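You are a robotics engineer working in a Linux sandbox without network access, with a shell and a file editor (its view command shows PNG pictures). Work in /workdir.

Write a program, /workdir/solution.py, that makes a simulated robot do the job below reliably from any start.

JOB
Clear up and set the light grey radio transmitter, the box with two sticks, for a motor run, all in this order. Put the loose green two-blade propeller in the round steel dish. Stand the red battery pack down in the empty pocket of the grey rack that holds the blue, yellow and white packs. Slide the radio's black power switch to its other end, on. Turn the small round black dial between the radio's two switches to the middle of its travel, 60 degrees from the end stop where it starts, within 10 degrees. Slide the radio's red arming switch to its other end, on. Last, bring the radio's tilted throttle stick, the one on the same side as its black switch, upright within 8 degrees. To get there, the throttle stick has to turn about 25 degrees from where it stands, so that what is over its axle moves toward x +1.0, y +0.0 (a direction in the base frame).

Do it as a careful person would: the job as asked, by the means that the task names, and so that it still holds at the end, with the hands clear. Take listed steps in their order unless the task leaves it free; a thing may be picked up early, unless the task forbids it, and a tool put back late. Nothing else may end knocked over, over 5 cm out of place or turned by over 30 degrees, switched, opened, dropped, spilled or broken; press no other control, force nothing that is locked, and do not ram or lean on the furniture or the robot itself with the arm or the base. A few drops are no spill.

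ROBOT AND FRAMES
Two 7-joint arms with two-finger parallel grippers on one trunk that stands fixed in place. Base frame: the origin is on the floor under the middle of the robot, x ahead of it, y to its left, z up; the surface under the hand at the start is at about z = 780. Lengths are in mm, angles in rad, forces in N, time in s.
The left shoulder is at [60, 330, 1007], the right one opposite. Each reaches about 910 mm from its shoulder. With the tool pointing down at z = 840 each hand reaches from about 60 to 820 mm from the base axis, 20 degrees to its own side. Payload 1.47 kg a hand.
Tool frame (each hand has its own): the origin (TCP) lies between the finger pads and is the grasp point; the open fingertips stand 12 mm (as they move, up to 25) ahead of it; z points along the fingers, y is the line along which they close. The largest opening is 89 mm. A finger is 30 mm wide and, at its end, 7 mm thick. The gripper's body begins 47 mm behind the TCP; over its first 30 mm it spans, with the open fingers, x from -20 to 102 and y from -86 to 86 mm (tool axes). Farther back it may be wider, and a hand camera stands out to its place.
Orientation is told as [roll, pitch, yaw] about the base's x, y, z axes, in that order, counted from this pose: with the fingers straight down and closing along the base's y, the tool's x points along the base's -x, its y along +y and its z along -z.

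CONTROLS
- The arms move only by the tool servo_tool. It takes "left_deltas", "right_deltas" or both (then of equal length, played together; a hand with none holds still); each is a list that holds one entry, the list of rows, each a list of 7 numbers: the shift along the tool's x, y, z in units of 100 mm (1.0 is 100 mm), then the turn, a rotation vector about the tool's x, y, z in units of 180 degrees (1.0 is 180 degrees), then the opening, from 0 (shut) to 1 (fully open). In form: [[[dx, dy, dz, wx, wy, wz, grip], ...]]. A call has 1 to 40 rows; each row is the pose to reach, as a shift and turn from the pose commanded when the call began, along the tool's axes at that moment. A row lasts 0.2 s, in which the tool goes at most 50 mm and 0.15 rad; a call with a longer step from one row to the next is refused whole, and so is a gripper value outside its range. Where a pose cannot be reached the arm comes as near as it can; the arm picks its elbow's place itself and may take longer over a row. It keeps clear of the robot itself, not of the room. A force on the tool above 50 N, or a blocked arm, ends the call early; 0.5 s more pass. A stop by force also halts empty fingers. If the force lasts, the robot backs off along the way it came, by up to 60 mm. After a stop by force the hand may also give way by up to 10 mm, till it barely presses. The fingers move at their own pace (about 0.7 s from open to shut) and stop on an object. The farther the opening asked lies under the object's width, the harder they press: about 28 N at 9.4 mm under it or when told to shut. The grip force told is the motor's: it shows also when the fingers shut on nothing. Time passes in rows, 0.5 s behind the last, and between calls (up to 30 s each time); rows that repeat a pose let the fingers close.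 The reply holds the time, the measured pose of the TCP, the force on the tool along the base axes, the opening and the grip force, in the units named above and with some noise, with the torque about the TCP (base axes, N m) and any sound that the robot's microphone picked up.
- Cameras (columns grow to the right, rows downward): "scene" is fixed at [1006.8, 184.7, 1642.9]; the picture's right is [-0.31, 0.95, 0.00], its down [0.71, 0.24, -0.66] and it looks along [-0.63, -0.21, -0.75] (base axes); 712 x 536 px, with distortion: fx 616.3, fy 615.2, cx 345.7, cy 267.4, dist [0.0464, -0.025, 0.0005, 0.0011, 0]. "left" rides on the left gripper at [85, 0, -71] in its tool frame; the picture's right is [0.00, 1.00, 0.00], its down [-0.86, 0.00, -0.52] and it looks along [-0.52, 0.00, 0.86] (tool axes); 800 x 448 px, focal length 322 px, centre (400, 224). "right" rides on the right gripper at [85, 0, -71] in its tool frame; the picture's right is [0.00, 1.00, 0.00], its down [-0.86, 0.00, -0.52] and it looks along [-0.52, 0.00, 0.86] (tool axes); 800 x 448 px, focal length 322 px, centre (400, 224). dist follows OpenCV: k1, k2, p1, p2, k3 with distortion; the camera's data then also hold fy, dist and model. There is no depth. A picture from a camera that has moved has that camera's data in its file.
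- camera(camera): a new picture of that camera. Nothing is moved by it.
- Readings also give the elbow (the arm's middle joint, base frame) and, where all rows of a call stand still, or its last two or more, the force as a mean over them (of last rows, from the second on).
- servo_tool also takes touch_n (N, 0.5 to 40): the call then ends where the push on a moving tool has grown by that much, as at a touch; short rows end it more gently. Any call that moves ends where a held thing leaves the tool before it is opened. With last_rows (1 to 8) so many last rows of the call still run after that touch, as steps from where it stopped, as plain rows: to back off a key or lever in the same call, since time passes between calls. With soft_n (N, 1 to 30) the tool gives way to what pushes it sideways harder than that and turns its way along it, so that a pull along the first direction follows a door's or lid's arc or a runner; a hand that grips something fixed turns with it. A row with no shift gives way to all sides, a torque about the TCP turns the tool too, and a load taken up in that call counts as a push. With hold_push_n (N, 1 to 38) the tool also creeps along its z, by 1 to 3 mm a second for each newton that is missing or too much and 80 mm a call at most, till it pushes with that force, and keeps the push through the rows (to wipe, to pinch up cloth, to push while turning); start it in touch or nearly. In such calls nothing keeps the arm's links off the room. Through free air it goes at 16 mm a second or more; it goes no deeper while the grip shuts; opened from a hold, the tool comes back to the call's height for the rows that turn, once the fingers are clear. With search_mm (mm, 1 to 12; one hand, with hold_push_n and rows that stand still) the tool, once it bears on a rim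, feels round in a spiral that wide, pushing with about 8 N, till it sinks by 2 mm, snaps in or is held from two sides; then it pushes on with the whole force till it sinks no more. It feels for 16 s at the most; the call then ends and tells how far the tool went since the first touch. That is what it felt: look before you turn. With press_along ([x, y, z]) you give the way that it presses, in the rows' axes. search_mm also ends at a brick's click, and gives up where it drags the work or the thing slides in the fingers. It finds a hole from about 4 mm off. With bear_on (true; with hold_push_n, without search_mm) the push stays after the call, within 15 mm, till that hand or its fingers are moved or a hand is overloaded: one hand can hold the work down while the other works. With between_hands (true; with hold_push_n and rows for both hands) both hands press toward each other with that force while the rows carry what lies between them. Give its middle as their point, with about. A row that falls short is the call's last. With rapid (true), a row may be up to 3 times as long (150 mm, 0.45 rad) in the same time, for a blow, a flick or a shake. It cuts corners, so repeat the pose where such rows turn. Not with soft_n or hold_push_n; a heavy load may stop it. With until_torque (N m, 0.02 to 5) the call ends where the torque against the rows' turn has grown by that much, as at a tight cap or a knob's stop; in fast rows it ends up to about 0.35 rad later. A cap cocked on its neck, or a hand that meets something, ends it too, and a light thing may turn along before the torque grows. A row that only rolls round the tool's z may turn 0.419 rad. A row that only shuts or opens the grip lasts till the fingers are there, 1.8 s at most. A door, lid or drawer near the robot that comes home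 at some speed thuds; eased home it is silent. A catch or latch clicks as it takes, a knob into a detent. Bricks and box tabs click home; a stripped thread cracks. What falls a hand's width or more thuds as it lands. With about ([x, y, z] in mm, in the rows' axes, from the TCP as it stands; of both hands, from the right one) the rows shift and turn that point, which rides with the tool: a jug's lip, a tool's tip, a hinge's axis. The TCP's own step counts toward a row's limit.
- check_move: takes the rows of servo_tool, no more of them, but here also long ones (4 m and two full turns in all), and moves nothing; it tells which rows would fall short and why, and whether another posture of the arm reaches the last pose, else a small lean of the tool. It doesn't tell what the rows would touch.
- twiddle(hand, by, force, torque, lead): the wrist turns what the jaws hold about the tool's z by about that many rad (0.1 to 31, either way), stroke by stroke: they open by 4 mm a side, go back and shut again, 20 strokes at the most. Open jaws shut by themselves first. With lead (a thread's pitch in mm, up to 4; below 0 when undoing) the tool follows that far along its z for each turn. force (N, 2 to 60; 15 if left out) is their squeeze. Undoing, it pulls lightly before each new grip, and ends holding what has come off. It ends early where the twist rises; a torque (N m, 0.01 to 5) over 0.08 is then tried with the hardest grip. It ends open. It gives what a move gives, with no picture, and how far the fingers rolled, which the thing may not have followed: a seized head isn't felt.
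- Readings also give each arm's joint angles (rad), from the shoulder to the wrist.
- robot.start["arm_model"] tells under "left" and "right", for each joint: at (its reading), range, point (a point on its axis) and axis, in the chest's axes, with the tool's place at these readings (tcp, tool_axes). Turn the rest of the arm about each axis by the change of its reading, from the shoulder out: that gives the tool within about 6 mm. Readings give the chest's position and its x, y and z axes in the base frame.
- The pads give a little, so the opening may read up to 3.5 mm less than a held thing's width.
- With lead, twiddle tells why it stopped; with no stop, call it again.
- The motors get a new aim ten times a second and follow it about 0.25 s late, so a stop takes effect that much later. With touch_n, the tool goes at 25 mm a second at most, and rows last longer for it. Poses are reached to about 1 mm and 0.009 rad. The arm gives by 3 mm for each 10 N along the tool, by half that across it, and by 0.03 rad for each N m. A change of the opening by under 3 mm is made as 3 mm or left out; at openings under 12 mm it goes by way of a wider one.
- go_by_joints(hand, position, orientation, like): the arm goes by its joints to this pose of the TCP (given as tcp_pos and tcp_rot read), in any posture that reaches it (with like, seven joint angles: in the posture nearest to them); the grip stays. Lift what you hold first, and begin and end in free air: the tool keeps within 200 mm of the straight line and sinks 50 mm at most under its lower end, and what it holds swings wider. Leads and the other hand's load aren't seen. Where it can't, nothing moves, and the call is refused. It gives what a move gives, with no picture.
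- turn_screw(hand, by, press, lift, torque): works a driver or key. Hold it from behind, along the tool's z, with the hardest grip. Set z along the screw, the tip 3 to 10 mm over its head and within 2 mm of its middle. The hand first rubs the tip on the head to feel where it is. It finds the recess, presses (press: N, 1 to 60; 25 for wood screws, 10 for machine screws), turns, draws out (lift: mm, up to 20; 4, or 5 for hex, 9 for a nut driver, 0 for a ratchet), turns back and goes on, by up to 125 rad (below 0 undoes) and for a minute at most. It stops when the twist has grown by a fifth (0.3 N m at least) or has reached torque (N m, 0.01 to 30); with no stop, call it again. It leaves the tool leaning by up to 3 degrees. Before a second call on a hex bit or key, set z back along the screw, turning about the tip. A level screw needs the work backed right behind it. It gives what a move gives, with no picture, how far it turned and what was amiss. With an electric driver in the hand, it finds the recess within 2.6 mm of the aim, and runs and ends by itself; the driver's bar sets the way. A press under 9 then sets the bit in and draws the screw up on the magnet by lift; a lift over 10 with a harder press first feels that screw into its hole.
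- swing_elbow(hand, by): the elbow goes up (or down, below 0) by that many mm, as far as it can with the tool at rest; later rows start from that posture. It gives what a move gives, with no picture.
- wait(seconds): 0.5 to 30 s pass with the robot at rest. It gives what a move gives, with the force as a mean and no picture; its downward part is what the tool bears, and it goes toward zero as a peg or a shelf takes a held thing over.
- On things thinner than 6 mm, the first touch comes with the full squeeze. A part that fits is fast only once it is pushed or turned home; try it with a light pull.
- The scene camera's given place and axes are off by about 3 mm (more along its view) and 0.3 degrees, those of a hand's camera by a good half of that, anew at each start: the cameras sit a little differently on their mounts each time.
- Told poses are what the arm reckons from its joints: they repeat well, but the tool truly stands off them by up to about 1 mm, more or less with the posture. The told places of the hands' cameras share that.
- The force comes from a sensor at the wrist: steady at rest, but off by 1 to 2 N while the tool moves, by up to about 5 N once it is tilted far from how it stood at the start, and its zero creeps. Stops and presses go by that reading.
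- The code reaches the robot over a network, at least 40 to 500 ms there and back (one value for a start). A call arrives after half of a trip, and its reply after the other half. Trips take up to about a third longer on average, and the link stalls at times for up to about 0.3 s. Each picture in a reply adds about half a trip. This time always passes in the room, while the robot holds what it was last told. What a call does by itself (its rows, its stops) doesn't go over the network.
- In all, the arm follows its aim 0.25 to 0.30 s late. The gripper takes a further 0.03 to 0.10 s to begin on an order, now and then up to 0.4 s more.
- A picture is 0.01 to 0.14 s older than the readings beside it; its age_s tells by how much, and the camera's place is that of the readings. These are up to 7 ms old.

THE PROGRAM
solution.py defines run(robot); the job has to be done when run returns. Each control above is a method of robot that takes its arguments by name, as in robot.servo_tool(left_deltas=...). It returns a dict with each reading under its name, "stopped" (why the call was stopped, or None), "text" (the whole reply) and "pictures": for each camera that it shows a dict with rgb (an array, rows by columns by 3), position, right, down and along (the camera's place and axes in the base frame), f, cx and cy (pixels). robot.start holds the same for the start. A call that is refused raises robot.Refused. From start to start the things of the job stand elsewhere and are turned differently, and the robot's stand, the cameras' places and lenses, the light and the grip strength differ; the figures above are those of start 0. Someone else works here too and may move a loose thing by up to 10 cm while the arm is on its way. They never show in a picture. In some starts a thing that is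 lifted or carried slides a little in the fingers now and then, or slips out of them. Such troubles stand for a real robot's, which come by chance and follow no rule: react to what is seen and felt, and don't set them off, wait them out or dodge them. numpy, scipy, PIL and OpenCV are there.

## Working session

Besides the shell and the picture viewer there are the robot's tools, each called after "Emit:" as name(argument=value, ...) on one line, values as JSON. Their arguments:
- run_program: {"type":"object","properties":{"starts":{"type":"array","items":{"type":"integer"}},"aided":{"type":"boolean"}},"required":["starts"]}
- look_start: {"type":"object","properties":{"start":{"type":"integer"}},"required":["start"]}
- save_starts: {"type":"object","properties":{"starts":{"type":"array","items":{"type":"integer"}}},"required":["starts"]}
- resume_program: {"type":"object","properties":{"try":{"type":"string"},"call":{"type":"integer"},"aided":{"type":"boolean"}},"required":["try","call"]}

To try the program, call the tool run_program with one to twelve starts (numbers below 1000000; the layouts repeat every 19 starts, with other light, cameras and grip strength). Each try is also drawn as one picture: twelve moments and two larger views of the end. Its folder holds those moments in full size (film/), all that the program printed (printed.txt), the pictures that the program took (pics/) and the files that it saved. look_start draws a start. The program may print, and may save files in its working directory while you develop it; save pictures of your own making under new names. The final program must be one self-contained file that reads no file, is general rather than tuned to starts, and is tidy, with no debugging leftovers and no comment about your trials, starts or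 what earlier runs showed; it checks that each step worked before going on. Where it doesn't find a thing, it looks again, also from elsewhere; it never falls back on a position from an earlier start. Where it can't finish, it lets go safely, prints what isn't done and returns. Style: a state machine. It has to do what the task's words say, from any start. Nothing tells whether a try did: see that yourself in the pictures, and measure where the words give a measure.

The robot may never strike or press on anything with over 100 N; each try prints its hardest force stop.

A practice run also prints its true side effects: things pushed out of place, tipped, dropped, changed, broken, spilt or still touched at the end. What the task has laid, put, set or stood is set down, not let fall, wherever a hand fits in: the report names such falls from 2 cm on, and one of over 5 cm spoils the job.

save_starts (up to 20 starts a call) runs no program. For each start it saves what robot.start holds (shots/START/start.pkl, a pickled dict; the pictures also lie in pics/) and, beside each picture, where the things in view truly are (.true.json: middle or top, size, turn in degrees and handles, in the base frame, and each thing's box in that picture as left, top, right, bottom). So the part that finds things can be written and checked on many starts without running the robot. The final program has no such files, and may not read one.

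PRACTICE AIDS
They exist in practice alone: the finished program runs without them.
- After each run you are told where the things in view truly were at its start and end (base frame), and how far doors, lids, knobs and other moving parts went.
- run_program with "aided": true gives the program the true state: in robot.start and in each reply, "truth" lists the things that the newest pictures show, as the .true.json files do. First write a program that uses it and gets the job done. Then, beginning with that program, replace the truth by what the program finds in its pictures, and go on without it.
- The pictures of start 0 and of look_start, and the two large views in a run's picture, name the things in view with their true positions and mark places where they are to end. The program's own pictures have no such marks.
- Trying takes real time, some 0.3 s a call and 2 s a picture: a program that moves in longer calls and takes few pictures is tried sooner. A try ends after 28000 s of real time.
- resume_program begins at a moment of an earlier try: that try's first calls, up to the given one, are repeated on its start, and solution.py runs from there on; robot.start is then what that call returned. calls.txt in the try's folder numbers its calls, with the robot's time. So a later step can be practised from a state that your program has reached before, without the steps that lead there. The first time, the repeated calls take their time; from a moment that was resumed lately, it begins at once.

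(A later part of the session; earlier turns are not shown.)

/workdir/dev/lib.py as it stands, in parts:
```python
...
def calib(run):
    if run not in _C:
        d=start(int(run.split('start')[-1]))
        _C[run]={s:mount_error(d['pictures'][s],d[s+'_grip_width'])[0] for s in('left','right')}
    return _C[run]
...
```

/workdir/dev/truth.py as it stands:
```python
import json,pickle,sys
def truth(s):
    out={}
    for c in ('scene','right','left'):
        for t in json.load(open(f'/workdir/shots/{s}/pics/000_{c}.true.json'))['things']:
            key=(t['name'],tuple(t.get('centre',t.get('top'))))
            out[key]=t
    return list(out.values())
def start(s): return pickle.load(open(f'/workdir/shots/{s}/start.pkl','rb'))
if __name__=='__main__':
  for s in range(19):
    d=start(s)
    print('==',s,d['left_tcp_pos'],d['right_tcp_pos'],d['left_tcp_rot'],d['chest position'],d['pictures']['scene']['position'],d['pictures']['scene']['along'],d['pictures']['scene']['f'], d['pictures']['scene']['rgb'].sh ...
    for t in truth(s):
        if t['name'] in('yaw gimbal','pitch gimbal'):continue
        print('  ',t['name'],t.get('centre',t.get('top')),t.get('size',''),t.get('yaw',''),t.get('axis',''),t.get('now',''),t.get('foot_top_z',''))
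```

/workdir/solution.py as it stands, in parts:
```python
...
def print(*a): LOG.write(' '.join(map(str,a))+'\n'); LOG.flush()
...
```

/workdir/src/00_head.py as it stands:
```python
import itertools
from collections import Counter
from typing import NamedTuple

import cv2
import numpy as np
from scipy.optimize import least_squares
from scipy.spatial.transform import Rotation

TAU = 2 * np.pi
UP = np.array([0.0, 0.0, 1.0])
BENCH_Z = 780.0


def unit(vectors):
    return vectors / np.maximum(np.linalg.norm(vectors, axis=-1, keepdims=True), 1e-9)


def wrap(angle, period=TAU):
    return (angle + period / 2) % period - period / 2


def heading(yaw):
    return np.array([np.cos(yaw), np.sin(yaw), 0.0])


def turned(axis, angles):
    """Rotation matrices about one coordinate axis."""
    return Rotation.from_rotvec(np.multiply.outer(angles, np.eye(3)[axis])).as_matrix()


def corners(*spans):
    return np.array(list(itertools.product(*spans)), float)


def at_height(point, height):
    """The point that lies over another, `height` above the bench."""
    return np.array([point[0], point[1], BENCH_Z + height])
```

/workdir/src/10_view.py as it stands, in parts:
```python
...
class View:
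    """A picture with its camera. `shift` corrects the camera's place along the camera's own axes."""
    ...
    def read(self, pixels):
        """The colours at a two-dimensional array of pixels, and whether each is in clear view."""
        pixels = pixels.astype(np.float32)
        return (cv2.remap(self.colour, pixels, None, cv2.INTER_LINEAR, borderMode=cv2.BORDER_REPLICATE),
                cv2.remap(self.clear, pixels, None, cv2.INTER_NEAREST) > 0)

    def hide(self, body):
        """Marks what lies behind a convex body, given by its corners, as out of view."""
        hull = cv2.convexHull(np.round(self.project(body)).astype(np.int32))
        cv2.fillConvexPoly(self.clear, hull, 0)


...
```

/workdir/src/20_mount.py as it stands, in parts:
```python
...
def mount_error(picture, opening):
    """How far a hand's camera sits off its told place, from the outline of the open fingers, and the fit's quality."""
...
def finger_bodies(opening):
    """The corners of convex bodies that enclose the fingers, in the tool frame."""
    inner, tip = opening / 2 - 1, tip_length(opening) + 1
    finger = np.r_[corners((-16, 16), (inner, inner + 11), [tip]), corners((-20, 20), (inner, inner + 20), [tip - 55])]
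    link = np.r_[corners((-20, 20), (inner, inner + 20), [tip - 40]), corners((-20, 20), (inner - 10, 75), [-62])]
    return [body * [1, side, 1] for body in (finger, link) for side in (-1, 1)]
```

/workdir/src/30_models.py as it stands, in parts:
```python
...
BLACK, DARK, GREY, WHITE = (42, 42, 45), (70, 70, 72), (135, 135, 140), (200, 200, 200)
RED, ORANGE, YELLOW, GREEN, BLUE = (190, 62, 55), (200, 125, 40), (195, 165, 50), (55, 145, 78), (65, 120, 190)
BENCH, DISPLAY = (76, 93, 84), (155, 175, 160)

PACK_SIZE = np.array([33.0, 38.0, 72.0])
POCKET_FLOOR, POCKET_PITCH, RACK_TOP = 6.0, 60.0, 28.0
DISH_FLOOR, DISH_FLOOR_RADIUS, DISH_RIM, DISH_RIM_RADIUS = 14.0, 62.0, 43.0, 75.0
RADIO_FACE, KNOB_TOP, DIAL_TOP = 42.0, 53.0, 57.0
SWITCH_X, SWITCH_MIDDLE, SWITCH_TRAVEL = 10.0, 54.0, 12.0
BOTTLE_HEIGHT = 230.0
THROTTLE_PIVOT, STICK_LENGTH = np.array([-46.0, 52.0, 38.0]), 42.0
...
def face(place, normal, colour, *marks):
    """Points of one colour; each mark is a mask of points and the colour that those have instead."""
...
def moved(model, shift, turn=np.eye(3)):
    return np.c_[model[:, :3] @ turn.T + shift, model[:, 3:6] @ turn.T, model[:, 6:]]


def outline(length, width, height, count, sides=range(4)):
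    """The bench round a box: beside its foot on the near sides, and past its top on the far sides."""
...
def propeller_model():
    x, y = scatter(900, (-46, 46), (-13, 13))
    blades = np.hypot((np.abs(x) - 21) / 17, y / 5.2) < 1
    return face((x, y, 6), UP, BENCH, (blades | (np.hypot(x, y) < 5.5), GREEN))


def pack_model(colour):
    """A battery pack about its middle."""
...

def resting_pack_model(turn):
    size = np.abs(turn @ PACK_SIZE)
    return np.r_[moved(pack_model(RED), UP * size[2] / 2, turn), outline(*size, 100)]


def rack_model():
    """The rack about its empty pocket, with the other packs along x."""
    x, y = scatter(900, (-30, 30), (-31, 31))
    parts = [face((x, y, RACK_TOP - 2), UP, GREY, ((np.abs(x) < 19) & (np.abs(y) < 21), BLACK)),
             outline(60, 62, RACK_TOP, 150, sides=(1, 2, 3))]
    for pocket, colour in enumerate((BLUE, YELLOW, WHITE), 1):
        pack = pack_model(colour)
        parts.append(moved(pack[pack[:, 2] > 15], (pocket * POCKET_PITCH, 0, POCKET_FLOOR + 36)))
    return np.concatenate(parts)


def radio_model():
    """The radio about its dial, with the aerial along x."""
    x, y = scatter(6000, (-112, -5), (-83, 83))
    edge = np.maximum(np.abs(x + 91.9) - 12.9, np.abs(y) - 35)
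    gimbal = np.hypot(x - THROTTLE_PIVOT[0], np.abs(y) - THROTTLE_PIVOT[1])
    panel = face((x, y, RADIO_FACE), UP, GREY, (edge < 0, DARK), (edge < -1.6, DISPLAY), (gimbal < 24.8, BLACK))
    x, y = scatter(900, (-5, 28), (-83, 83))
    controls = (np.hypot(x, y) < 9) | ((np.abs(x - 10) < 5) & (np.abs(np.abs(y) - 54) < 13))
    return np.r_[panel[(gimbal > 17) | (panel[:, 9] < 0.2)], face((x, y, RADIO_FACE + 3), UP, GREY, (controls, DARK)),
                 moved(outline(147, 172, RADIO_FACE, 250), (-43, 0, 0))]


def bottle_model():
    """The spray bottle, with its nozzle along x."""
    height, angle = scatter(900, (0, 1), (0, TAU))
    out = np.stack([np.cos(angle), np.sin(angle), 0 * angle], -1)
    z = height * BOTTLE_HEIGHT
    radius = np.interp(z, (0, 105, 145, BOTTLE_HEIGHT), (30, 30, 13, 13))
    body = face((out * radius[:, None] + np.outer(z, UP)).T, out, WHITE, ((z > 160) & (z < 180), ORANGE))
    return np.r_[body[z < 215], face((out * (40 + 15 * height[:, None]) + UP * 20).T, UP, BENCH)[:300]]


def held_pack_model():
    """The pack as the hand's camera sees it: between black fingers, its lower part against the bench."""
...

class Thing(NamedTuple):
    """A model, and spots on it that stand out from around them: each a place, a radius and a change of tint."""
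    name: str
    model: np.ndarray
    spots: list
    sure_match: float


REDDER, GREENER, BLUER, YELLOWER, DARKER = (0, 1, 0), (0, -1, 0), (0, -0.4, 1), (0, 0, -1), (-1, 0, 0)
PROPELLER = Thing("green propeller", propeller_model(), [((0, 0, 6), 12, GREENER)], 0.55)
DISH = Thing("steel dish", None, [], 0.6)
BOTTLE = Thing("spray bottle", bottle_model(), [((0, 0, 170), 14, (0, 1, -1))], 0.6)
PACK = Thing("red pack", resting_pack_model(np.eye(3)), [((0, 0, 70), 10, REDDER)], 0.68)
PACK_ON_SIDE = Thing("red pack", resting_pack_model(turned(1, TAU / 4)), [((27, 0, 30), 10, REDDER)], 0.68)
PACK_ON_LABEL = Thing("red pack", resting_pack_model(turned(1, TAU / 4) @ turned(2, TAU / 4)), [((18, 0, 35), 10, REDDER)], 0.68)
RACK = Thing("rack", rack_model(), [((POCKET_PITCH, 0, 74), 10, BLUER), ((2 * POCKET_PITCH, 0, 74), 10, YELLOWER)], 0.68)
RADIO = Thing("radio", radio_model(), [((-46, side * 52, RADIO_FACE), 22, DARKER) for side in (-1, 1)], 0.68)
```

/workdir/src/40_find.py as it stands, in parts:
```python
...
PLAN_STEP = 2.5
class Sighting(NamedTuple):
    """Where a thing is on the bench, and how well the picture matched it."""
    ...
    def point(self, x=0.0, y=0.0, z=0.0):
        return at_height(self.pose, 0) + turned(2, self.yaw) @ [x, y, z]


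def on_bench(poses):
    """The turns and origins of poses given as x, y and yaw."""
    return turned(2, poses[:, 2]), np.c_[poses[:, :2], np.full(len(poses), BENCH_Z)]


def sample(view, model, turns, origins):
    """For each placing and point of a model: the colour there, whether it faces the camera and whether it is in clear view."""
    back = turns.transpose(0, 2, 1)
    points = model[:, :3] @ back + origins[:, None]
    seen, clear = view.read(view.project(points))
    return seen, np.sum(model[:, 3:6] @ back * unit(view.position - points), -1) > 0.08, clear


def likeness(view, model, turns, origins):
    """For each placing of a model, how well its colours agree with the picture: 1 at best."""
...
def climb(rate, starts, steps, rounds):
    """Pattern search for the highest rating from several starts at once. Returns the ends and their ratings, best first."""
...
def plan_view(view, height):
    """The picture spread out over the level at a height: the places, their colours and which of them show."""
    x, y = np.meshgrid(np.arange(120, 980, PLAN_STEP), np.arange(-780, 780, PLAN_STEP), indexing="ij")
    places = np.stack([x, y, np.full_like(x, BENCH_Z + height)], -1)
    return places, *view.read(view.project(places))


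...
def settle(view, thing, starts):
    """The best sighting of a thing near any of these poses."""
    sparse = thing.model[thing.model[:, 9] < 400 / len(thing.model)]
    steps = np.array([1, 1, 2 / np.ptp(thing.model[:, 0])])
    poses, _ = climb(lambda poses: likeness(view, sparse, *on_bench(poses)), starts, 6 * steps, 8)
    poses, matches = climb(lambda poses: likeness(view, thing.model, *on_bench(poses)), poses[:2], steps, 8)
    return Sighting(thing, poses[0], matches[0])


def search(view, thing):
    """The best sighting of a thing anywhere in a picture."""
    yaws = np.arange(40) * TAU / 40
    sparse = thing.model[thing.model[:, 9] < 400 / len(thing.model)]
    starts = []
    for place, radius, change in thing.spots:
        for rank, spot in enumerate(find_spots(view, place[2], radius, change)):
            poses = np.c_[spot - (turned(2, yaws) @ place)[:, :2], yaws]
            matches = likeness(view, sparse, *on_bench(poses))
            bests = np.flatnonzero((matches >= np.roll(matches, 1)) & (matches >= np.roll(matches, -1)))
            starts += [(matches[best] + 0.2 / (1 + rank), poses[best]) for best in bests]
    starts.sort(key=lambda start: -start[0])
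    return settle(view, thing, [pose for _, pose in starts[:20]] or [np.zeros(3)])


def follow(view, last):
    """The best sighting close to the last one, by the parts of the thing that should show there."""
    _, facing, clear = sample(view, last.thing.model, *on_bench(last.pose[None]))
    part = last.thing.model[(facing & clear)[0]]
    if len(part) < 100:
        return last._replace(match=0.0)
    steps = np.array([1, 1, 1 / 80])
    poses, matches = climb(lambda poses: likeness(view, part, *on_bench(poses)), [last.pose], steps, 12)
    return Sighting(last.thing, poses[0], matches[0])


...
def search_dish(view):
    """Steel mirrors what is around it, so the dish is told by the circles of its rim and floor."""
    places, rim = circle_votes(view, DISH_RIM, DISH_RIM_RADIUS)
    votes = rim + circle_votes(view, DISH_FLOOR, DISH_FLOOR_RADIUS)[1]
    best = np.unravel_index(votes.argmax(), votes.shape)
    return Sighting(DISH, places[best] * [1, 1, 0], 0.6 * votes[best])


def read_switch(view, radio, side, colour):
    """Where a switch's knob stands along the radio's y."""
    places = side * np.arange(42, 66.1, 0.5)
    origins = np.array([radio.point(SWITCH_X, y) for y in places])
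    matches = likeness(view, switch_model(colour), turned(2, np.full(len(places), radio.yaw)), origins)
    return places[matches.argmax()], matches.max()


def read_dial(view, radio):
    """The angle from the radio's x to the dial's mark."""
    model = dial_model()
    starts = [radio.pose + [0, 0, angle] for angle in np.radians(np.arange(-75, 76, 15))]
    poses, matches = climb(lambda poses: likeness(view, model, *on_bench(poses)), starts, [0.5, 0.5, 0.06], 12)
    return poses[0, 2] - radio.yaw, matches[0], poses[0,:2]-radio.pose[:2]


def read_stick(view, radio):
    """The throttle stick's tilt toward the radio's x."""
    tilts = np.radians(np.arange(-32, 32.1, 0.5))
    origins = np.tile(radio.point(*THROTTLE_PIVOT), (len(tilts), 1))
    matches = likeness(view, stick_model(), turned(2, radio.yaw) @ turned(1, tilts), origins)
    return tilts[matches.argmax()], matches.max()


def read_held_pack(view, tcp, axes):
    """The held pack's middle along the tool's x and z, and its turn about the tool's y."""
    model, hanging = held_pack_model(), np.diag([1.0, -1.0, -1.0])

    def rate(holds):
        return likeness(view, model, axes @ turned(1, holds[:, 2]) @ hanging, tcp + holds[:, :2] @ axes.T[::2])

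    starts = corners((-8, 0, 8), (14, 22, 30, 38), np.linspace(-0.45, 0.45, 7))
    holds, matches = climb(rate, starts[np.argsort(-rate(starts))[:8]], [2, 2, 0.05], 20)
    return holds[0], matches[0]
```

```bash
cd /workdir; python - <<'E'
s=open('src/30_models.py').read()
a=s.index('class Thing(')
s=s[:a]+'''class Thing(NamedTuple):
    """Something to be found on the bench.

    `spots` stand out from what is around them (place, radius, change of tint), `boxes` enclose the
    thing (span in x, span in y, height), and a match of `sure` or more leaves no doubt that it is seen.
    """
    name: str
    model: np.ndarray
    spots: list
    boxes: list
    sure: float


def resting_pack(turn, spot):
    length, width, height = np.abs(turn @ PACK_SIZE)
    model = np.r_[moved(pack_model(RED), UP * height / 2, turn), outline(length, width, height, 100)]
    return Thing("red pack", model, [(spot, 10, REDDER)], [((-length / 2, length / 2), (-width / 2, width / 2), height)], 0.68)


PROPELLER = Thing("green propeller", propeller_model(), [((0, 0, 6), 12, GREENER)], [], 0.55)
DISH = Thing("steel dish", None, [], [((-70, 70), (-70, 70), DISH_RIM)], 0.6)
BOTTLE = Thing("spray bottle", bottle_model(), [((0, 0, 170), 14, ORANGER)],
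               [((-35, 35), (-35, 35), 130), ((-50, 50), (-50, 50), BOTTLE_HEIGHT)], 0.55)
PACK = resting_pack(np.eye(3), (0, 0, 70))
PACK_ON_SIDE = resting_pack(turned(1, TAU / 4), (27, 0, 30))
PACK_ON_LABEL = resting_pack(turned(1, TAU / 4) @ turned(2, TAU / 4), (18, 0, 35))
SEATED_PACK = Thing("red pack", racked_pack_model(RED, 0), [], [], 0.68)
RACK = Thing("rack", rack_model(), [((POCKET_PITCH, 0, 74), 10, BLUER), ((2 * POCKET_PITCH, 0, 74), 10, YELLOWER)],
             [((-30, 210), (-31, 31), RACK_TOP), ((43, 197), (-19, 19), 78)], 0.68)
RADIO = Thing("radio", radio_model(), [((-46, side * 52, RADIO_FACE), 22, DARKER) for side in (-1, 1)],
              [((-116, 70), (-86, 86), DIAL_TOP), ((-70, -35), (-58, 58), 81)], 0.68)
'''
a=s.index('def resting_pack_model(');b=s.index('def rack_model(')
s=s[:a]+'''def racked_pack_model(colour, pocket):
    pack = pack_model(colour)
    return moved(pack[pack[:, 2] > 15], (pocket * POCKET_PITCH, 0, POCKET_FLOOR + PACK_SIZE[2] / 2))


'''+s[b:]
a=s.index('    parts = [face((x, y, RACK_TOP');b=s.index('def radio_model(')
s=s[:a]+'''    return np.r_[face((x, y, RACK_TOP - 2), UP, GREY, ((np.abs(x) < 19) & (np.abs(y) < 21), BLACK)),
                 outline(60, 62, RACK_TOP, 150, sides=(1, 2, 3)),
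                 racked_pack_model(BLUE, 1), racked_pack_model(YELLOW, 2), racked_pack_model(WHITE, 3)]


'''+s[b:]
s=s.replace('''(155, 175, 160)
''','''(155, 175, 160)
REDDER, GREENER, BLUER, YELLOWER, ORANGER, DARKER = (0, 1, 0), (0, -1, 0), (0, -0.4, 1), (0, 0, -1), (0, 1, -1), (-1, 0, 0)
''')
s=s.replace('[((-35, 35), (-35, 35), 130), ((-50, 50), (-50, 50), BOTTLE_HEIGHT)]','[((-45, 45), (-45, 45), BOTTLE_HEIGHT)]').replace('"""The spray bottle, with its nozzle along x."""\n    ','')
open('src/30_models.py','w').write(s)

s=open('src/40_find.py').read()
s=s.replace('''        return at_height(self.pose, 0) + turned(2, self.yaw) @ [x, y, z]
''','''        return at_height(self.pose, 0) + turned(2, self.yaw) @ [x, y, z]

    def middle(self):
        return self.point(np.mean(self.thing.boxes[0][0])) if self.thing.boxes else self.point()

    def is_near(self, other, distance):
        return np.linalg.norm((self.pose - other.pose) * [1, 1, 50]) < distance

    def gaps(self, points):
        """How far points are from the boxes round the thing; less than zero inside."""
        local = (points - self.point()) @ turned(2, self.yaw)
        gaps = np.full(points.shape[:-1], np.inf)
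        for (back, front), (right, left), top in self.thing.boxes:
            outside = np.maximum(local - [front, left, top], [back, right, -np.inf] - local)
            gaps = np.minimum(gaps, np.linalg.norm(np.maximum(outside, 0), axis=-1) + np.minimum(outside.max(-1), 0))
        return gaps
''')
s=s.replace('''    """The best sighting of a thing anywhere in a picture."""
''','''    """The best sighting of a thing anywhere in a picture."""
    if thing is DISH:
        return search_dish(view)
''')
s=s.replace('''should show there."""
''','''should show there."""
    if last.thing is DISH:
        return search_dish(view)
''')
s=s.replace("matches[0], poses[0,:2]-radio.pose[:2]","matches[0]")
a=s.index('def read_held_pack(')
s=s[:a]+'''def green_in_dish(view, dish):
    """The area within the dish that is bright green."""
    places, colours, clear = plan_view(view, DISH_FLOOR + 6)
    redness = colours[clear & (np.linalg.norm(places - dish.point(), axis=-1) < DISH_RIM_RADIUS - 5), 1]
    return np.sum(redness < np.median(redness) - 0.4) * PLAN_STEP ** 2


def in_hand(holds):
    """The turns and origins, in the tool frame, of packs held with these offsets along x and z and turns about y."""
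    return turned(1, holds[..., 2]) * [1, -1, -1], holds[..., :2] @ np.eye(3)[::2]


def read_hold(view, tool, last):
    """How the pack sits between the fingers, given how it sat last."""
    model = held_pack_model()

    def rate(holds):
        turns, origins = in_hand(holds)
        slid = np.linalg.norm((holds - last) * [1, 1, 40], axis=1)
        return likeness(view, model, tool.axes @ turns, tool.position + origins @ tool.axes.T) - (slid / 70) ** 2

    starts = last + corners((0, -8, 8), (0, -6, 8, 16), np.linspace(-0.45, 0.45, 7))
    holds, matches = climb(rate, starts[np.argsort(-rate(starts))[:8]], [2, 2, 0.05], 20)
    return holds[0] if matches[0] > 0.45 else last
'''
open('src/40_find.py','w').write(s)
E
cat > src/50_hand.py <<'E'


# ---------------------------------------------------------------------------------- moving a hand

FULL_OPENING = 89.0
CLEARANCE = 12.0
CLUTTER_HEIGHT = 100.0


class Setback(Exception):
    """Something went otherwise than planned; the step can be begun again."""


class Pose(NamedTuple):
    """A pose of the tool. At no lean the fingers point down; a lean tips them toward the yaw's heading."""
    position: np.ndarray
    yaw: float
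    lean: float

    @property
    def axes(self):
        return turned(2, self.yaw) @ turned(1, -self.lean) * [-1, 1, -1]

    def place(self, points):
        return self.position + points @ self.axes.T

    def raised(self, by):
        return self._replace(position=self.position + UP * by)


def tips_at(point, yaw, lean):
    """The pose that has the shut fingertips over a point, their lowest edge level with it."""
    pose = Pose(point + UP * 15 * abs(np.sin(lean)), yaw, lean)
    return pose._replace(position=pose.place(-25 * UP))


def pack_at(foot, yaw, hold):
    """The pose in which a pack, held like this, stands upright on a point."""
    pose = Pose(foot + UP * PACK_SIZE[2] / 2, yaw, hold[2])
    return pose._replace(position=pose.place(-in_hand(hold)[1]))


def pack_corners(hold, margin=0.0):
    turn, origin = in_hand(hold)
    return origin + corners(*[(-half, half) for half in PACK_SIZE / 2 + margin]) @ turn.T


def hand_points(opening):
    """Points on the outside of the fingers, the gripper's body, its camera and the wrist, in the tool frame."""
    finger, knuckle = opening / 2 + 9, opening / 3 + 56
    return np.r_[corners((-15, 0, 15), (-finger, finger), [25]), corners((-17, 17), (-finger - 9, finger + 9), [-5]),
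                 corners((-20, 20), (-knuckle, -40, 0, 40, knuckle), (-47, -77)), corners((60, 102), (-25, 0, 25), (-47, -95)),
                 corners((-40, 0, 40), (-55, 0, 55), (-100, -150, -200, -250))]


def crowding(poses, points, obstacles):
    """How far points of the tool frame come into the clearance round the bench's things."""
    placed = np.array([pose.place(points) for pose in poses])
    return max([0.0] + [CLEARANCE - obstacle.gaps(placed).min() for obstacle in obstacles])


class Hand:
    def __init__(self, robot, side):
        self.robot, self.side, self.reading = robot, side, robot.start
        self.outward = 1 if side == "left" else -1
        self.shoulder = np.add(robot.start["chest position"], robot.start["arm_model"][side]["point"][0])
        self.rest = Pose(at_height(self.shoulder + [270, 0, 0], 320), 0.6 * self.outward, 0.0)
        self.opening = FULL_OPENING
        self.hold = None
        self.mount = np.zeros(3)
        self.aim_at_reading()

    def told(self, name):
        return np.array(self.reading[f"{self.side}_{name}"])

    @property
    def pose(self):
        _, pitch, yaw = self.told("tcp_rot")
        return Pose(self.told("tcp_pos"), yaw, -pitch)

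    @property
    def holds(self):
        return self.opening == 0 and self.told("grip_width") > 4

    def measured_axes(self):
        return Rotation.from_euler("xyz", self.told("tcp_rot")).as_matrix() * [-1, 1, -1]

    def aim_at_reading(self):
        """`aim` is the pose last asked for; rows count from `origin` and `axes`, the robot's own idea of it."""
        self.aim, self.origin, self.axes = self.pose, self.told("tcp_pos"), self.measured_axes()

    def calibrate(self, picture):
        shift, quality = mount_error(picture, self.told("grip_width"))
        if quality > 0.5:
            self.mount = shift
        return quality > 0.5

    def look(self, picture=None):
        """A view from the hand's camera, without what the fingers and a held pack hide. Updates the hold on the pack."""
        view = View(picture or self.robot.camera(camera=self.side)["pictures"][self.side], self.mount)
        bodies = finger_bodies(self.told("grip_width"))
        if self.holds and self.hold is not None:
            self.hold = read_hold(view, self.pose, self.hold)
            bodies.append(np.r_[pack_corners(self.hold, 2), pack_corners(self.hold, 2) - [60, 0, 0]])
        for body in bodies:
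            view.hide(self.pose.place(body))
        return view

    def bearing(self, position):
        return np.arctan2(position[1] - self.shoulder[1], position[0] - self.shoulder[0])

    def winding(self, pose):
        """How far the last joint is turned from its stop, which lies where the tool heads away from the shoulder."""
        return (pose.yaw - self.bearing(pose.position)) % TAU

    def strain(self, pose):
        """A cost for a pose that is near the end of the arm's reach or of its last joint, or that leans."""
        wrist = pose.place(-247 * UP) - self.shoulder
        along = wrist @ pose.axes[:, 2]
        slack = 649 - np.hypot(along, np.linalg.norm(wrist - along * pose.axes[:, 2]) - 76)
        return max(0, 30 - slack) + 60 * max(0, 0.45 - abs(wrap(self.winding(pose)))) + 20 * abs(pose.lean)

    def leg(self, start, goal, step, turn_step=0.13, unwind=False):
        """Poses on the straight way to a goal. With `unwind` the tool turns the way that doesn't cross the last joint's stop."""
        turn = wrap(goal.yaw - start.yaw)
        if unwind:
            swing = wrap(self.bearing(goal.position) - self.bearing(start.position))
            turn = self.winding(goal) - self.winding(start) + swing
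        shift, tip = goal.position - start.position, goal.lean - start.lean
        count = int(max(np.linalg.norm(shift) / step, np.hypot(turn, tip) / turn_step)) + 1
        return [Pose(start.position + shift * part, start.yaw + turn * part, start.lean + tip * part)
                for part in np.arange(1, count + 1) / count]

    def route(self, start, goal, obstacles, lowest=CLUTTER_HEIGHT, step=40, turn_step=0.13):
        """Poses that lead up, across and down to a goal, as low as is clear of the obstacles and no lower than `lowest`."""
        points = hand_points(self.opening)
        if self.holds and self.hold is not None:
            points = np.r_[points, pack_corners(self.hold)]
        for height in lowest + np.array([0, 25, 50, 90, 140, 200]):
            first, last = (pose.raised(max(0, BENCH_Z + height - pose.place(points)[:, 2].min())) for pose in (start, goal))
            across = self.leg(first, last, 15, unwind=True)
            if crowding(across, points, obstacles) <= crowding([goal], points, obstacles):
                break
        return self.leg(start, first, step) + self.leg(first, last, step, turn_step, unwind=True) + self.leg(last, goal, step)

    def rows(self, poses):
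        rows = [[*(pose.position - self.origin) @ self.axes / 100,
                 *Rotation.from_matrix(self.axes.T @ pose.axes).as_rotvec() / np.pi, self.opening / FULL_OPENING] for pose in poses]
        return {f"{self.side}_deltas": [np.array(rows).tolist()]}

    def can_follow(self, poses):
        spaced = [poses[index] for index in np.unique(np.linspace(0, len(poses) - 1, 40).astype(int))]
        try:
            return "fall short" not in self.robot.check_move(**self.rows(spaced))["text"]
        except self.robot.Refused:
            return False

    def follow(self, poses, **options):
        """Moves through poses. Returns False after a touch that was asked for; any other stop is a setback."""
        poses = poses + poses[-1:]
        for first in range(0, len(poses), 40):
            part = poses[first:first + 40]
            self.reading = self.robot.servo_tool(**self.rows(part), **options)
            stopped, miss = self.reading["stopped"], self.pose.position - part[-1].position
            if stopped and "as much as was asked" in stopped:
                way = unit(part[-1].position - self.aim.position)
                self.aim = part[-1]._replace(position=part[-1].position + way * (miss @ way))
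                self.origin = self.aim.position
                return False
            if stopped or np.linalg.norm(miss) > 8:
                self.aim_at_reading()
                raise Setback(stopped or f"the {self.side} hand fell short of its aim")
            twist = Rotation.from_matrix(part[-1].axes.T @ self.measured_axes()).as_rotvec()
            self.aim, self.origin = part[-1], part[-1].position + 0.5 * miss
            self.axes = self.aim.axes @ Rotation.from_rotvec(0.3 * twist).as_matrix()
        return True

    def move(self, *goals, step=30, **options):
        starts = (self.aim, *goals)
        return self.follow([pose for start, goal in zip(starts, goals) for pose in self.leg(start, goal, step)], **options)

    def travel(self, goal, obstacles, lowest=CLUTTER_HEIGHT):
        self.follow(self.route(self.aim, goal, obstacles, lowest, step=22 if self.holds else 40))

    def lower(self, goal):
        """Goes down to a pose that should be free, and stops at any touch."""
        self.move(goal.raised(self.aim.position[2] - goal.position[2]))
        if not self.move(goal, step=4, touch_n=4):
            raise Setback("the hand touched something on its way down")

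    def set_down(self, goal, force):
        """Lowers what is held until it is borne. Returns how far above the goal that was."""
        if self.move(goal.raised(8), step=4, touch_n=force):
            self.move(goal.raised(-6), step=1.5, touch_n=force)
        return self.pose.position[2] - goal.position[2]

    def grip(self, opening):
        self.opening = opening
        self.follow([self.aim] * 3)
        return self.told("grip_width")
E
cat > src/60_job.py <<'E'


# ---------------------------------------------------------------------------------- the job

class State(Enum):
    SURVEY = auto()
    TAKE_PROPELLER = auto()
    LAY_PROPELLER = auto()
    CHECK_DISH = auto()
    TAKE_PACK = auto()
    STAND_PACK_UP = auto()
    SEAT_PACK = auto()
    CHECK_RACK = auto()
    CHECK_RADIO = auto()
    SWITCH_POWER = auto()
    TURN_DIAL = auto()
    SWITCH_ARMING = auto()
    RAISE_THROTTLE = auto()
    DONE = auto()


STEPS = ("put the propeller in the dish", "stand the red pack in the rack", "slide the power switch on",
         "turn the dial to the middle", "slide the arming switch on", "bring the throttle stick upright")
RADIO_STATES = (State.SWITCH_POWER, State.TURN_DIAL, State.SWITCH_ARMING, State.RAISE_THROTTLE)
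SWITCHES = {State.SWITCH_POWER: (1, BLACK), State.SWITCH_ARMING: (-1, RED)}
MOST_VISITS = 7
EITHER_WAY, LEANS = (0, np.pi), (0, 0.1, -0.1, 0.2, -0.2, 0.3, -0.3)
ALL_ROUND = np.arange(12) * TAU / 12


class Job:
    """The state machine. Each state is the method of the same name, and returns the next state."""

    def __init__(self, robot):
        self.robot = robot
        self.hands = [Hand(robot, side) for side in ("left", "right")]
        self.hand = self.hands[0]
        self.visits = Counter()
        self.steps_done = 0
        self.seen = {}
        self.wide_views = []
        self.switch_starts = {}
        self.dial_angle = self.stick_tilt = None

    def run(self):
        state, trouble = State.SURVEY, "it didn't work"
        while state is not State.DONE:
            self.visits[state] += 1
            if self.visits[state] > MOST_VISITS * (3 if state is State.CHECK_RADIO else 1):
                print(f"Stopped at {state.name}: {trouble}. Not done: {'; '.join(STEPS[self.steps_done:])}.")
                break
            try:
                state = getattr(self, state.name.lower())()
            except (Setback, self.robot.Refused) as setback:
                trouble = str(setback)
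                print(f"{state.name}: {trouble}")
                state = State.CHECK_RADIO if state in RADIO_STATES else state
                self.attempt(self.back_off)
        else:
            print("All steps are done.")
        self.attempt(self.let_go)
        self.attempt(self.park)

    def attempt(self, action):
        try:
            action()
        except (Setback, self.robot.Refused) as setback:
            print(f"{action.__name__}: {setback}")

    def back_off(self):
        height = self.hand.aim.position[2] - BENCH_Z
        if height < 130:
            self.hand.move(self.hand.aim.raised(min(130 - height, 25 if self.hand.holds else 90)), step=15)

    def let_go(self):
        """Sets down whatever is still held, on the freest part of the bench nearby."""
        hand = self.hand
        if hand.holds:
            pose = hand.aim._replace(position=at_height(self.free_places(hand.aim.position)[0], 150))
            self.attempt(lambda: hand.travel(pose, self.obstacles()))
            hand.move(hand.aim.raised(BENCH_Z + 20 - hand.aim.position[2]), step=3, touch_n=4)
            hand.grip(hand.told("grip_width") + 25)

    def park(self):
        if self.hand.aim is not self.hand.rest:
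            self.hand.travel(self.hand.rest, self.obstacles())
            self.hand.aim = self.hand.rest

    # Planning

    def obstacles(self, but=None):
        return [sighting for name, sighting in self.seen.items() if name != but]

    def free_places(self, near):
        """Places on the open bench, those first that are close to a point and well away from everything else."""
        places = corners(np.arange(280, 500, 30), np.arange(-400, 450, 30), [BENCH_Z + 20])
        room = np.min([np.full(len(places), 130)] + [obstacle.gaps(places) for obstacle in self.obstacles(PACK.name)], 0)
        return places[np.argsort(np.linalg.norm(places - at_height(near, 20), axis=1) - 4 * room)] - 20 * UP

    def choose(self, plan, choices, opening, but=None):
        """Takes the hand and the choice whose plan, a list of poses, is easiest and within reach. Returns the choice."""
        points, obstacles = hand_points(opening), self.obstacles(but)
        options = []
        for choice in choices:
            poses = plan(*choice)
            crowded = sum(crowding([pose], points, obstacles) for pose in poses)
            for hand in [self.hand] if self.hand.holds else self.hands:
                turning = np.abs(np.diff([hand.winding(pose) for pose in [hand.aim] + poses])).sum()
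                distance = np.linalg.norm(poses[0].position - hand.shoulder) / 100
                cost = 3 * crowded + sum(map(hand.strain, poses)) + turning + distance + 3 * (hand is not self.hand)
                options.append((cost, hand, choice, poses))
        for _, hand, choice, poses in sorted(options, key=lambda option: option[0])[:12]:
            if hand is not self.hand:
                self.park()
                self.hand = hand
            way = [pose for start, goal in zip([hand.aim] + poses, poses) for pose in hand.route(start, goal, obstacles, 50)]
            if hand.can_follow(way):
                return choice
        raise Setback("no hand reaches there")

    # Looking

    def scene_view(self):
        return View(self.robot.camera(camera="scene")["pictures"]["scene"])

    def view_from_above(self, point, height=230):
        aside = 90 if self.hand.holds else 0

        def plan(yaw, lean, back):
            return [Pose(at_height(point, height) - turned(2, yaw) @ [back, aside, 0], yaw, lean)]

        choice = self.choose(plan, itertools.product(ALL_ROUND, (0, 0.2, -0.2), [25]), FULL_OPENING)
        self.hand.travel(*plan(*choice), self.obstacles())
        return self.hand.look()

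    def likely_places(self, things):
        """Where to look for a thing: where it was last, where wide views suggest, and then all over the bench."""
        if things[0].name in self.seen:
            yield self.seen.pop(things[0].name).middle()
        hints = [search(view, thing) for view in [self.scene_view()] + self.wide_views for thing in things]
        support = [sum(other.match for other in hints if np.linalg.norm(other.middle() - hint.middle()) < 40) for hint in hints]
        yield from (hints[index].middle() for index in np.argsort(support)[::-1][:5])
        yield from corners((340, 560), (-400, -130, 130, 400), [BENCH_Z])

    def locate(self, *things):
        """Finds a thing, in any of its forms, with a hand's camera from above."""
        tried = []
        for place in self.likely_places(things):
            if any(np.linalg.norm(place - other) < 50 for other in tried):
                continue
            tried.append(place)
            try:
                view = self.view_from_above(place, 230 + 30 * (len(tried) > 1))
            except Setback:
                continue
            best = max((search(view, thing) for thing in things), key=lambda sighting: sighting.match)
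            if best.match >= best.thing.sure:
                self.seen[best.thing.name] = best
                return best
        raise Setback(f"the {things[0].name} isn't to be seen")

    def look_again(self, last, view=None):
        """Where a thing is now, from where the hand is."""
        view = view or self.hand.look()
        seen, elsewhere = follow(view, last), search(view, last.thing)
        if elsewhere.match > max(last.thing.sure, seen.match + 0.03):
            seen = elsewhere
        if seen.match < 0.75 * last.thing.sure:
            raise Setback(f"the {last.thing.name} isn't where it was")
        self.seen[last.thing.name] = seen
        return seen

    def approach(self, sighting, plan, choices, opening, hover):
        """Hovers over the first pose of the best plan until the thing stays put, then goes down to it. Returns the plan."""
        choices, name = list(choices), sighting.thing.name
        for _ in range(4):
            choice = self.choose(lambda *choice: plan(sighting, *choice), choices, opening, but=name)
            self.hand.opening = opening
            self.hand.travel(plan(sighting, *choice)[0].raised(hover), self.obstacles())
            last, sighting = sighting, self.look_again(sighting)
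            if sighting.is_near(last, 10):
                break
        else:
            raise Setback(f"the {name} keeps moving")
        poses = plan(sighting, *choice)
        self.hand.lower(poses[0])
        if not self.look_again(sighting).is_near(sighting, 7):
            raise Setback(f"the {name} has moved")
        return poses

    # States

    def survey(self):
        """Calibrates the hands' cameras, and looks over the bench for what must not be knocked."""
        views = [View(self.robot.start["pictures"]["scene"])]
        for self.hand in self.hands:
            self.hand.move(self.hand.aim.raised(max(0, self.hand.rest.position[2] - self.hand.aim.position[2])))
            self.park()
            picture = self.robot.camera(camera=self.hand.side)["pictures"][self.hand.side]
            if not self.hand.calibrate(picture):
                self.hand.calibrate(self.robot.start["pictures"][self.hand.side])
            views.append(self.hand.look(picture))
        self.wide_views = views[1:]
        for thing in (BOTTLE, RADIO, RACK, PACK):
            best = max((search(view, thing) for view in views), key=lambda sighting: sighting.match)
            if best.match >= thing.sure:
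                self.seen[thing.name] = best
        self.locate(DISH)
        return State.TAKE_PROPELLER

    def take_propeller(self):
        dish = self.seen.get(DISH.name) or self.locate(DISH)

        def plan(propeller, turn, lean, yaw_at_dish):
            return [tips_at(propeller.point(z=2), propeller.yaw + turn, lean), tips_at(dish.point(z=DISH_RIM + 15), yaw_at_dish, lean)]

        self.approach(self.locate(PROPELLER), plan, itertools.product(EITHER_WAY, LEANS[:5], ALL_ROUND[::2]), opening=40, hover=80)
        if not 5 < self.hand.grip(0) < 16:
            self.hand.grip(40)
            raise Setback("the fingers missed the propeller")
        return State.LAY_PROPELLER

    def lay_propeller(self):
        hand, lean = self.hand, self.hand.aim.lean
        if not hand.holds:
            return State.CHECK_DISH
        dish = self.seen.get(DISH.name) or self.locate(DISH)

        def plan(yaw):
            return [tips_at(dish.point(z=DISH_FLOOR + 2), yaw, lean)]

        choice = self.choose(plan, zip(hand.aim.yaw + ALL_ROUND), 12, but=DISH.name)
        hand.travel(plan(*choice)[0].raised(DISH_RIM), self.obstacles(), lowest=DISH_RIM + 15)
        last = self.seen.pop(DISH.name)
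        dish = self.look_again(last)
        if not dish.is_near(last, 10):
            raise Setback("the dish has moved")
        height = hand.set_down(*plan(*choice), force=3)
        if height > 20 or not self.look_again(dish).is_near(dish, 18):
            raise Setback("the propeller didn't reach the dish's floor")
        hand.grip(30)
        return State.CHECK_DISH

    def check_dish(self):
        self.back_off()
        self.hand.grip(FULL_OPENING)
        dish = self.locate(DISH)
        if green_in_dish(self.hand.look(), dish) < 300:
            return State.TAKE_PROPELLER
        self.steps_done = 1
        self.locate(RACK)
        return State.TAKE_PACK

    def take_pack(self):
        rack = self.seen.get(RACK.name) or self.locate(RACK)
        pack = self.locate(PACK, PACK_ON_SIDE, PACK_ON_LABEL)
        upright = pack.thing is PACK

        def hold_for(lean):
            """Standing, the pack is taken near its top; lying, the fingers come in at a slant past its top end."""
            return np.r_[(turned(1, lean) @ ([0, 0, 22] if upright else [-12, 0, 14]))[::2], lean]

        def plan_standing(pack, turn, lean, turn_at_rack):
            return [pack_at(pack.point(), pack.yaw + turn, hold_for(lean)),
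                    pack_at(rack.point(z=POCKET_FLOOR), rack.yaw + turn_at_rack, hold_for(lean))]

        def plan_lying(pack, slant):
            return [Pose(pack.point(14, 0, 30), pack.yaw, -slant)]

        if upright:
            poses = self.approach(pack, plan_standing, itertools.product(EITHER_WAY, LEANS, EITHER_WAY), opening=70, hover=80)
        else:
            poses = self.approach(pack, plan_lying, zip(np.radians([55, 48, 62])), opening=66, hover=70)
        if not 29 < self.hand.grip(0) < 42:
            self.hand.grip(70)
            raise Setback("the fingers missed the pack")
        self.hand.hold = hold_for(poses[0].lean + (0 if upright else TAU / 4))
        return State.SEAT_PACK if upright else State.STAND_PACK_UP

    def stand_pack_up(self):
        hand = self.hand
        if not hand.holds:
            return State.TAKE_PACK
        obstacles = self.obstacles(PACK.name)

        def plan(place, yaw):
            return [pack_at(place, yaw, hand.hold)]

        places = self.free_places(hand.aim.position)[:40:8]
        place, yaw = self.choose(plan, itertools.product(places, hand.aim.yaw + ALL_ROUND), 66, but=PACK.name)
        hand.travel(plan(place, yaw)[0].raised(30), obstacles, lowest=30)
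        self.seen[PACK.name] = Sighting(PACK, np.r_[place[:2], yaw], 0.0)
        if hand.set_down(*plan(place, yaw), force=4) > 12:
            raise Setback("the pack didn't reach the bench")
        hand.grip(66)
        hand.move(hand.aim.raised(80))
        return State.TAKE_PACK

    def seat_pack(self):
        hand = self.hand
        if not hand.holds:
            self.seen[PACK.name] = Sighting(PACK, np.r_[hand.aim.position[:2], 0], 0.0)
            return State.CHECK_RACK
        self.seen.pop(PACK.name, None)
        rack = self.seen.get(RACK.name) or self.locate(RACK)

        def plan(turn):
            return [pack_at(rack.point(z=POCKET_FLOOR), rack.yaw + turn, hand.hold)]

        choice = self.choose(plan, zip(EITHER_WAY), 38)
        hand.travel(plan(*choice)[0].raised(RACK_TOP + 16), self.obstacles(), lowest=RACK_TOP + 22)
        for _ in range(3):
            view = hand.look()
            goal, = plan(*choice)
            if np.linalg.norm((goal.position - hand.aim.position)[:2]) < 2 and abs(goal.lean - hand.aim.lean) < 0.04:
                break
            hand.move(goal.raised(RACK_TOP + 10), step=10)
        seen = follow(view, rack)
        if seen.match < 0.55 or not seen.is_near(rack, 5):
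            if not self.locate(RACK).is_near(rack, 4):
                raise Setback("the rack has moved")
            hand.travel(goal.raised(RACK_TOP + 10), self.obstacles())
        hand.move(goal.raised(hand.aim.position[2] - goal.position[2]))
        if hand.set_down(goal, force=6) > 8:
            del self.seen[RACK.name]
            raise Setback("the pack didn't go down into the pocket")
        hand.grip(60)
        return State.CHECK_RACK

    def check_rack(self):
        self.back_off()
        self.hand.grip(FULL_OPENING)
        rack = self.seen.get(RACK.name) or self.locate(RACK)
        view = self.view_from_above(rack.point(POCKET_PITCH / 2), 190)
        rack = self.look_again(rack, view)
        pack = follow(view, rack._replace(thing=SEATED_PACK))
        if pack.match < SEATED_PACK.sure or not pack.is_near(rack, 8):
            return State.TAKE_PACK
        self.seen[RACK.name] = rack._replace(thing=RACK._replace(boxes=[((-30, 210), (-31, 31), 78)]))
        self.seen.pop(PACK.name, None)
        self.steps_done = 2
        return State.CHECK_RADIO

    def check_radio(self):
        """Reads the radio's controls from above, and goes on with the first that isn't set."""
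        radio = self.seen.pop(RADIO.name, None) or self.locate(RADIO)

        def plan(lean):
            return [Pose(radio.point(-5, 10, 190), radio.yaw, lean)]

        self.seen[RADIO.name] = radio
        choice = self.choose(plan, zip(LEANS), FULL_OPENING)
        self.back_off()
        self.hand.opening = FULL_OPENING
        self.hand.travel(*plan(*choice), self.obstacles())
        view = self.hand.look()
        last = self.seen.pop(RADIO.name)
        radio = self.look_again(last, view)
        if not radio.is_near(last, 15):
            return State.CHECK_RADIO
        readings = [read_switch(view, radio, *SWITCHES[State.SWITCH_POWER]), read_dial(view, radio),
                    read_switch(view, radio, *SWITCHES[State.SWITCH_ARMING]), read_stick(view, radio)]
        if min(match for _, match in readings) < 0.5:
            raise Setback("the radio's controls can't be made out")
        (power, _), (self.dial_angle, _), (arming, _), (self.stick_tilt, _) = readings
        are_set = [self.is_slid(State.SWITCH_POWER, power), abs(self.dial_angle) < np.radians(6),
                   self.is_slid(State.SWITCH_ARMING, arming), abs(self.stick_tilt) < np.radians(4.5)]
        first = (are_set + [False]).index(False)
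        self.steps_done = 2 + first
        return (*RADIO_STATES, State.DONE)[first]

    def is_slid(self, switch, place):
        """Whether a switch's knob is at the other end from where it was first seen."""
        offset = place - SWITCHES[switch][0] * SWITCH_MIDDLE
        return offset * self.switch_starts.setdefault(switch, np.sign(offset)) < -2.5

    def slide(self, switch):
        """Pushes a switch's knob over with the side of the shut fingers."""
        middle, end = SWITCHES[switch][0] * SWITCH_MIDDLE, self.switch_starts[switch]
        further = 0.7 * min(self.visits[switch] - 1, 3)

        def plan(radio, lean):
            return [tips_at(radio.point(SWITCH_X, middle + end * offset, RADIO_FACE + 5), radio.yaw, lean) for offset in (23, 8 - further, 13)]

        _, pushed, clear = self.approach(self.seen[RADIO.name], plan, zip(LEANS[:5]), opening=0, hover=53)
        self.hand.move(pushed, clear, step=2)
        return State.CHECK_RADIO

    def switch_power(self):
        return self.slide(State.SWITCH_POWER)

    def switch_arming(self):
        return self.slide(State.SWITCH_ARMING)

    def turn_dial(self):
        at_stop = abs(abs(self.dial_angle) - DIAL_STOP) < np.radians(12)
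        turn = -np.sign(self.dial_angle) * DIAL_STOP if at_stop else -self.dial_angle

        def plan(radio, yaw, lean):
            return [tips_at(radio.point(z=RADIO_FACE + 5), radio.yaw + yaw + turn * part, lean) for part in np.linspace(0, 1, 4)]

        poses = self.approach(self.seen[RADIO.name], plan, itertools.product(ALL_ROUND, LEANS[:5]), opening=34, hover=53)
        if self.hand.grip(13) > 15:
            self.hand.move(*poses[1:])
        self.hand.grip(34)
        return State.CHECK_RADIO

    def raise_throttle(self):
        """Pushes the stick's knob with the edge of the shut fingers."""
        side = np.sign(self.stick_tilt)
        upright = 20.3 - 0.7 * min(self.visits[State.RAISE_THROTTLE] - 1, 3)
        start = upright + STICK_LENGTH * abs(np.sin(self.stick_tilt)) + 11

        def plan(radio, lean):
            return [tips_at(radio.point(*THROTTLE_PIVOT + [side * offset, 0, STICK_LENGTH - 12]), radio.yaw, lean)
                    for offset in (start, upright, upright + 9)]

        _, pushed, clear = self.approach(self.seen[RADIO.name], plan, zip(LEANS[:5]), opening=0, hover=35)
        self.hand.move(pushed, clear, step=2)
        return State.CHECK_RADIO


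def run(robot):
    Job(robot).run()
E
sed -i 's/^from typing/from enum import Enum, auto\nfrom typing/' src/00_head.py
sed -i 's/^SWITCH_X, SWITCH_MIDDLE, SWITCH_TRAVEL = 10.0, 54.0, 12.0/SWITCH_X, SWITCH_MIDDLE, DIAL_STOP = 10.0, 54.0, np.radians(60)/' src/30_models.py
cat > dev/tail.py <<'E'


# ======== development logging
import pickle as _pk, traceback as _tb, time as _time
_LOG = open('log.txt', 'w'); _N = [0]; _STATE = ['']
def _log(*a): _LOG.write(' '.join(map(str, a)) + '\n'); _LOG.flush()
def _fmt(r):
    if isinstance(r, Sighting): return f"{r.thing.name}{'' if r.thing is not PACK_ON_SIDE else '(side)'}{'' if r.thing is not PACK_ON_LABEL else '(label)'} ({r.pose[0]:.1f},{r.pose[1]:.1f},{np.degrees(r.yaw):.1f}) m{r.match:.2f}"
    if isinstance(r, Pose): return f"{np.round(r.position,1)} y{np.degrees(wrap(r.yaw)):.0f} l{np.degrees(r.lean):.0f}"
    if isinstance(r, (tuple, list)): return '(' + ', '.join(map(_fmt, r)) + ')'
    if isinstance(r, (float, np.floating, np.ndarray)): return str(np.round(np.asarray(r, float), 2))
    return str(r)
def _wrapf(name):
    f = globals()[name]
    def g(*a, **k):
        r = f(*a, **k); _log('     ', name, _fmt(r)); return r
    globals()[name] = g
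for _n in ('search', 'follow', 'read_hold', 'read_switch', 'read_dial', 'read_stick', 'green_in_dish', 'mount_error'): _wrapf(_n)
def _wraps(s):
    f = getattr(Job, s.name.lower())
    def g(self):
        _STATE[0] = s.name.lower(); _log('==', s.name, 't', self.hand.reading['time_s'])
        try: return f(self)
        except Exception as e: _log('!! ', type(e).__name__, e); raise
    setattr(Job, s.name.lower(), g)
for _s in State:
    if _s is not State.DONE: _wraps(_s)
_f0 = Hand.follow
def _follow(self, poses, **o):
    try: return _f0(self, poses, **o)
    finally:
        extra = [x[:110] for x in self.reading['text'].split('\n') if not x.startswith(('left_', 'right_', 'chest', 'time_s')) and 'joints allow' not in x]
        _log('  ', self.side[0], len(poses), _fmt(poses[-1]), 'top', round(max(p.position[2] for p in poses)), 'err', np.round(self.pose.position - poses[-1].position, 1), 'F', self.told('force'), 'w', self.told('grip_width'), 'c', _N[0], extra or '')
Hand.follow = _follow
class _Proxy:
    def __init__(s, r): s._r = r; s.start = r.start; s.Refused = r.Refused; s.last = r.start; s.k = 0
    def servo_tool(s, **k): _N[0] += 1; s.last = s._r.servo_tool(**k); return s.last
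    def check_move(s, **k):
        _N[0] += 1; r = s._r.check_move(**k)
        if 'fall short' in r['text']: _log('      check', list(k), r['text'][:260].replace('\n', ' '))
        return r
    def camera(s, camera):
        _N[0] += 1; r = s._r.camera(camera=camera); s.k += 1
        d = dict(r); d['reading'] = {k: v for k, v in s.last.items() if k not in ('truth', 'pictures')}; d['side'] = camera
        d.setdefault('truth', [])
        _pk.dump(d, open(f'{s.k:02d}_{_STATE[0]}.pkl', 'wb')); _log('    pic', s.k, camera); return r
    def __getattr__(s, n): return getattr(s._r, n)
def run(robot):
    _pk.dump(dict(robot.start), open('00_start.pkl', 'wb'))
    try: Job(_Proxy(robot)).run()
    except Exception: _log(_tb.format_exc()); raise
E
cat > dev/build.sh <<'E'
#!/bin/bash
cd /workdir; cat src/*.py > solution.py; [ "$1" = final ] || cat dev/tail.py >> solution.py; python -c "import ast;ast.parse(open('solution.py').read())"; wc -l solution.py
E
chmod +x dev/build.sh; dev/build.sh; cd dev; python -c "
from lib import *
print(Pose(np.zeros(3),.3,.2).axes-Rotation.from_euler('xyz',[0,-.2,.3]).as_matrix()@np.diag([-1,1,-1]))
for l in (0,.3):
    h=np.r_[(turned(1,l)@[0,0,22])[::2],l]; p=pack_at(np.zeros(3),0,h); print(p,p.place(pack_corners(h)).round(1)[[0,7]])
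l=np.radians(35); h=np.r_[(turned(1,l)@[-12,0,14])[::2],l]; print(Pose(np.array([14,0,30.]),0,l-TAU/4).place(pack_corners(h)).round(1))
print(start(0)['arm_model']['left']['point'][:2], start(0)['arm_model']['right']['point'][:2], start(0)['arm_model']['left']['range'])
"
```

```text
1201 solution.py
[[ 1.11022302e-16  5.55111512e-17 -2.77555756e-17]
 [ 5.55111512e-17 -2.22044605e-16  0.00000000e+00]
 [ 0.00000000e+00  0.00000000e+00  1.11022302e-16]]
Pose(position=array([ 0.,  0., 58.]), yaw=0, lean=np.float64(0.0)) [[ 16.5  19.    0. ]
 [-16.5 -19.   72. ]]
Pose(position=array([-1.75675232e-16,  0.00000000e+00,  5.80000000e+01]), yaw=0, lean=np.float64(0.3)) [[ 16.5  19.    0. ]
 [-16.5 -19.   72. ]]
[[-36.   19.    1.5]
 [ 36.   19.    1.5]
 [-36.  -19.    1.5]
 [ 36.  -19.    1.5]
 [-36.   19.   34.5]
 [ 36.   19.   34.5]
 [-36.  -19.   34.5]
 [ 36.  -19.   34.5]]
[[60.0, 330.0, 0.0], [60.0, 330.0, 0.0]] [[60.0, -330.0, 0.0], [60.0, -330.0, 0.0]] [[-3.05433, 3.05433], [-2.02458, 2.05949], [-3.05433, 3.05433], [-0.05236, 3.15905], [-3.05433, 3.05433], [-1.65806, 3.10669], [-3.05433, 3.05433]]
```

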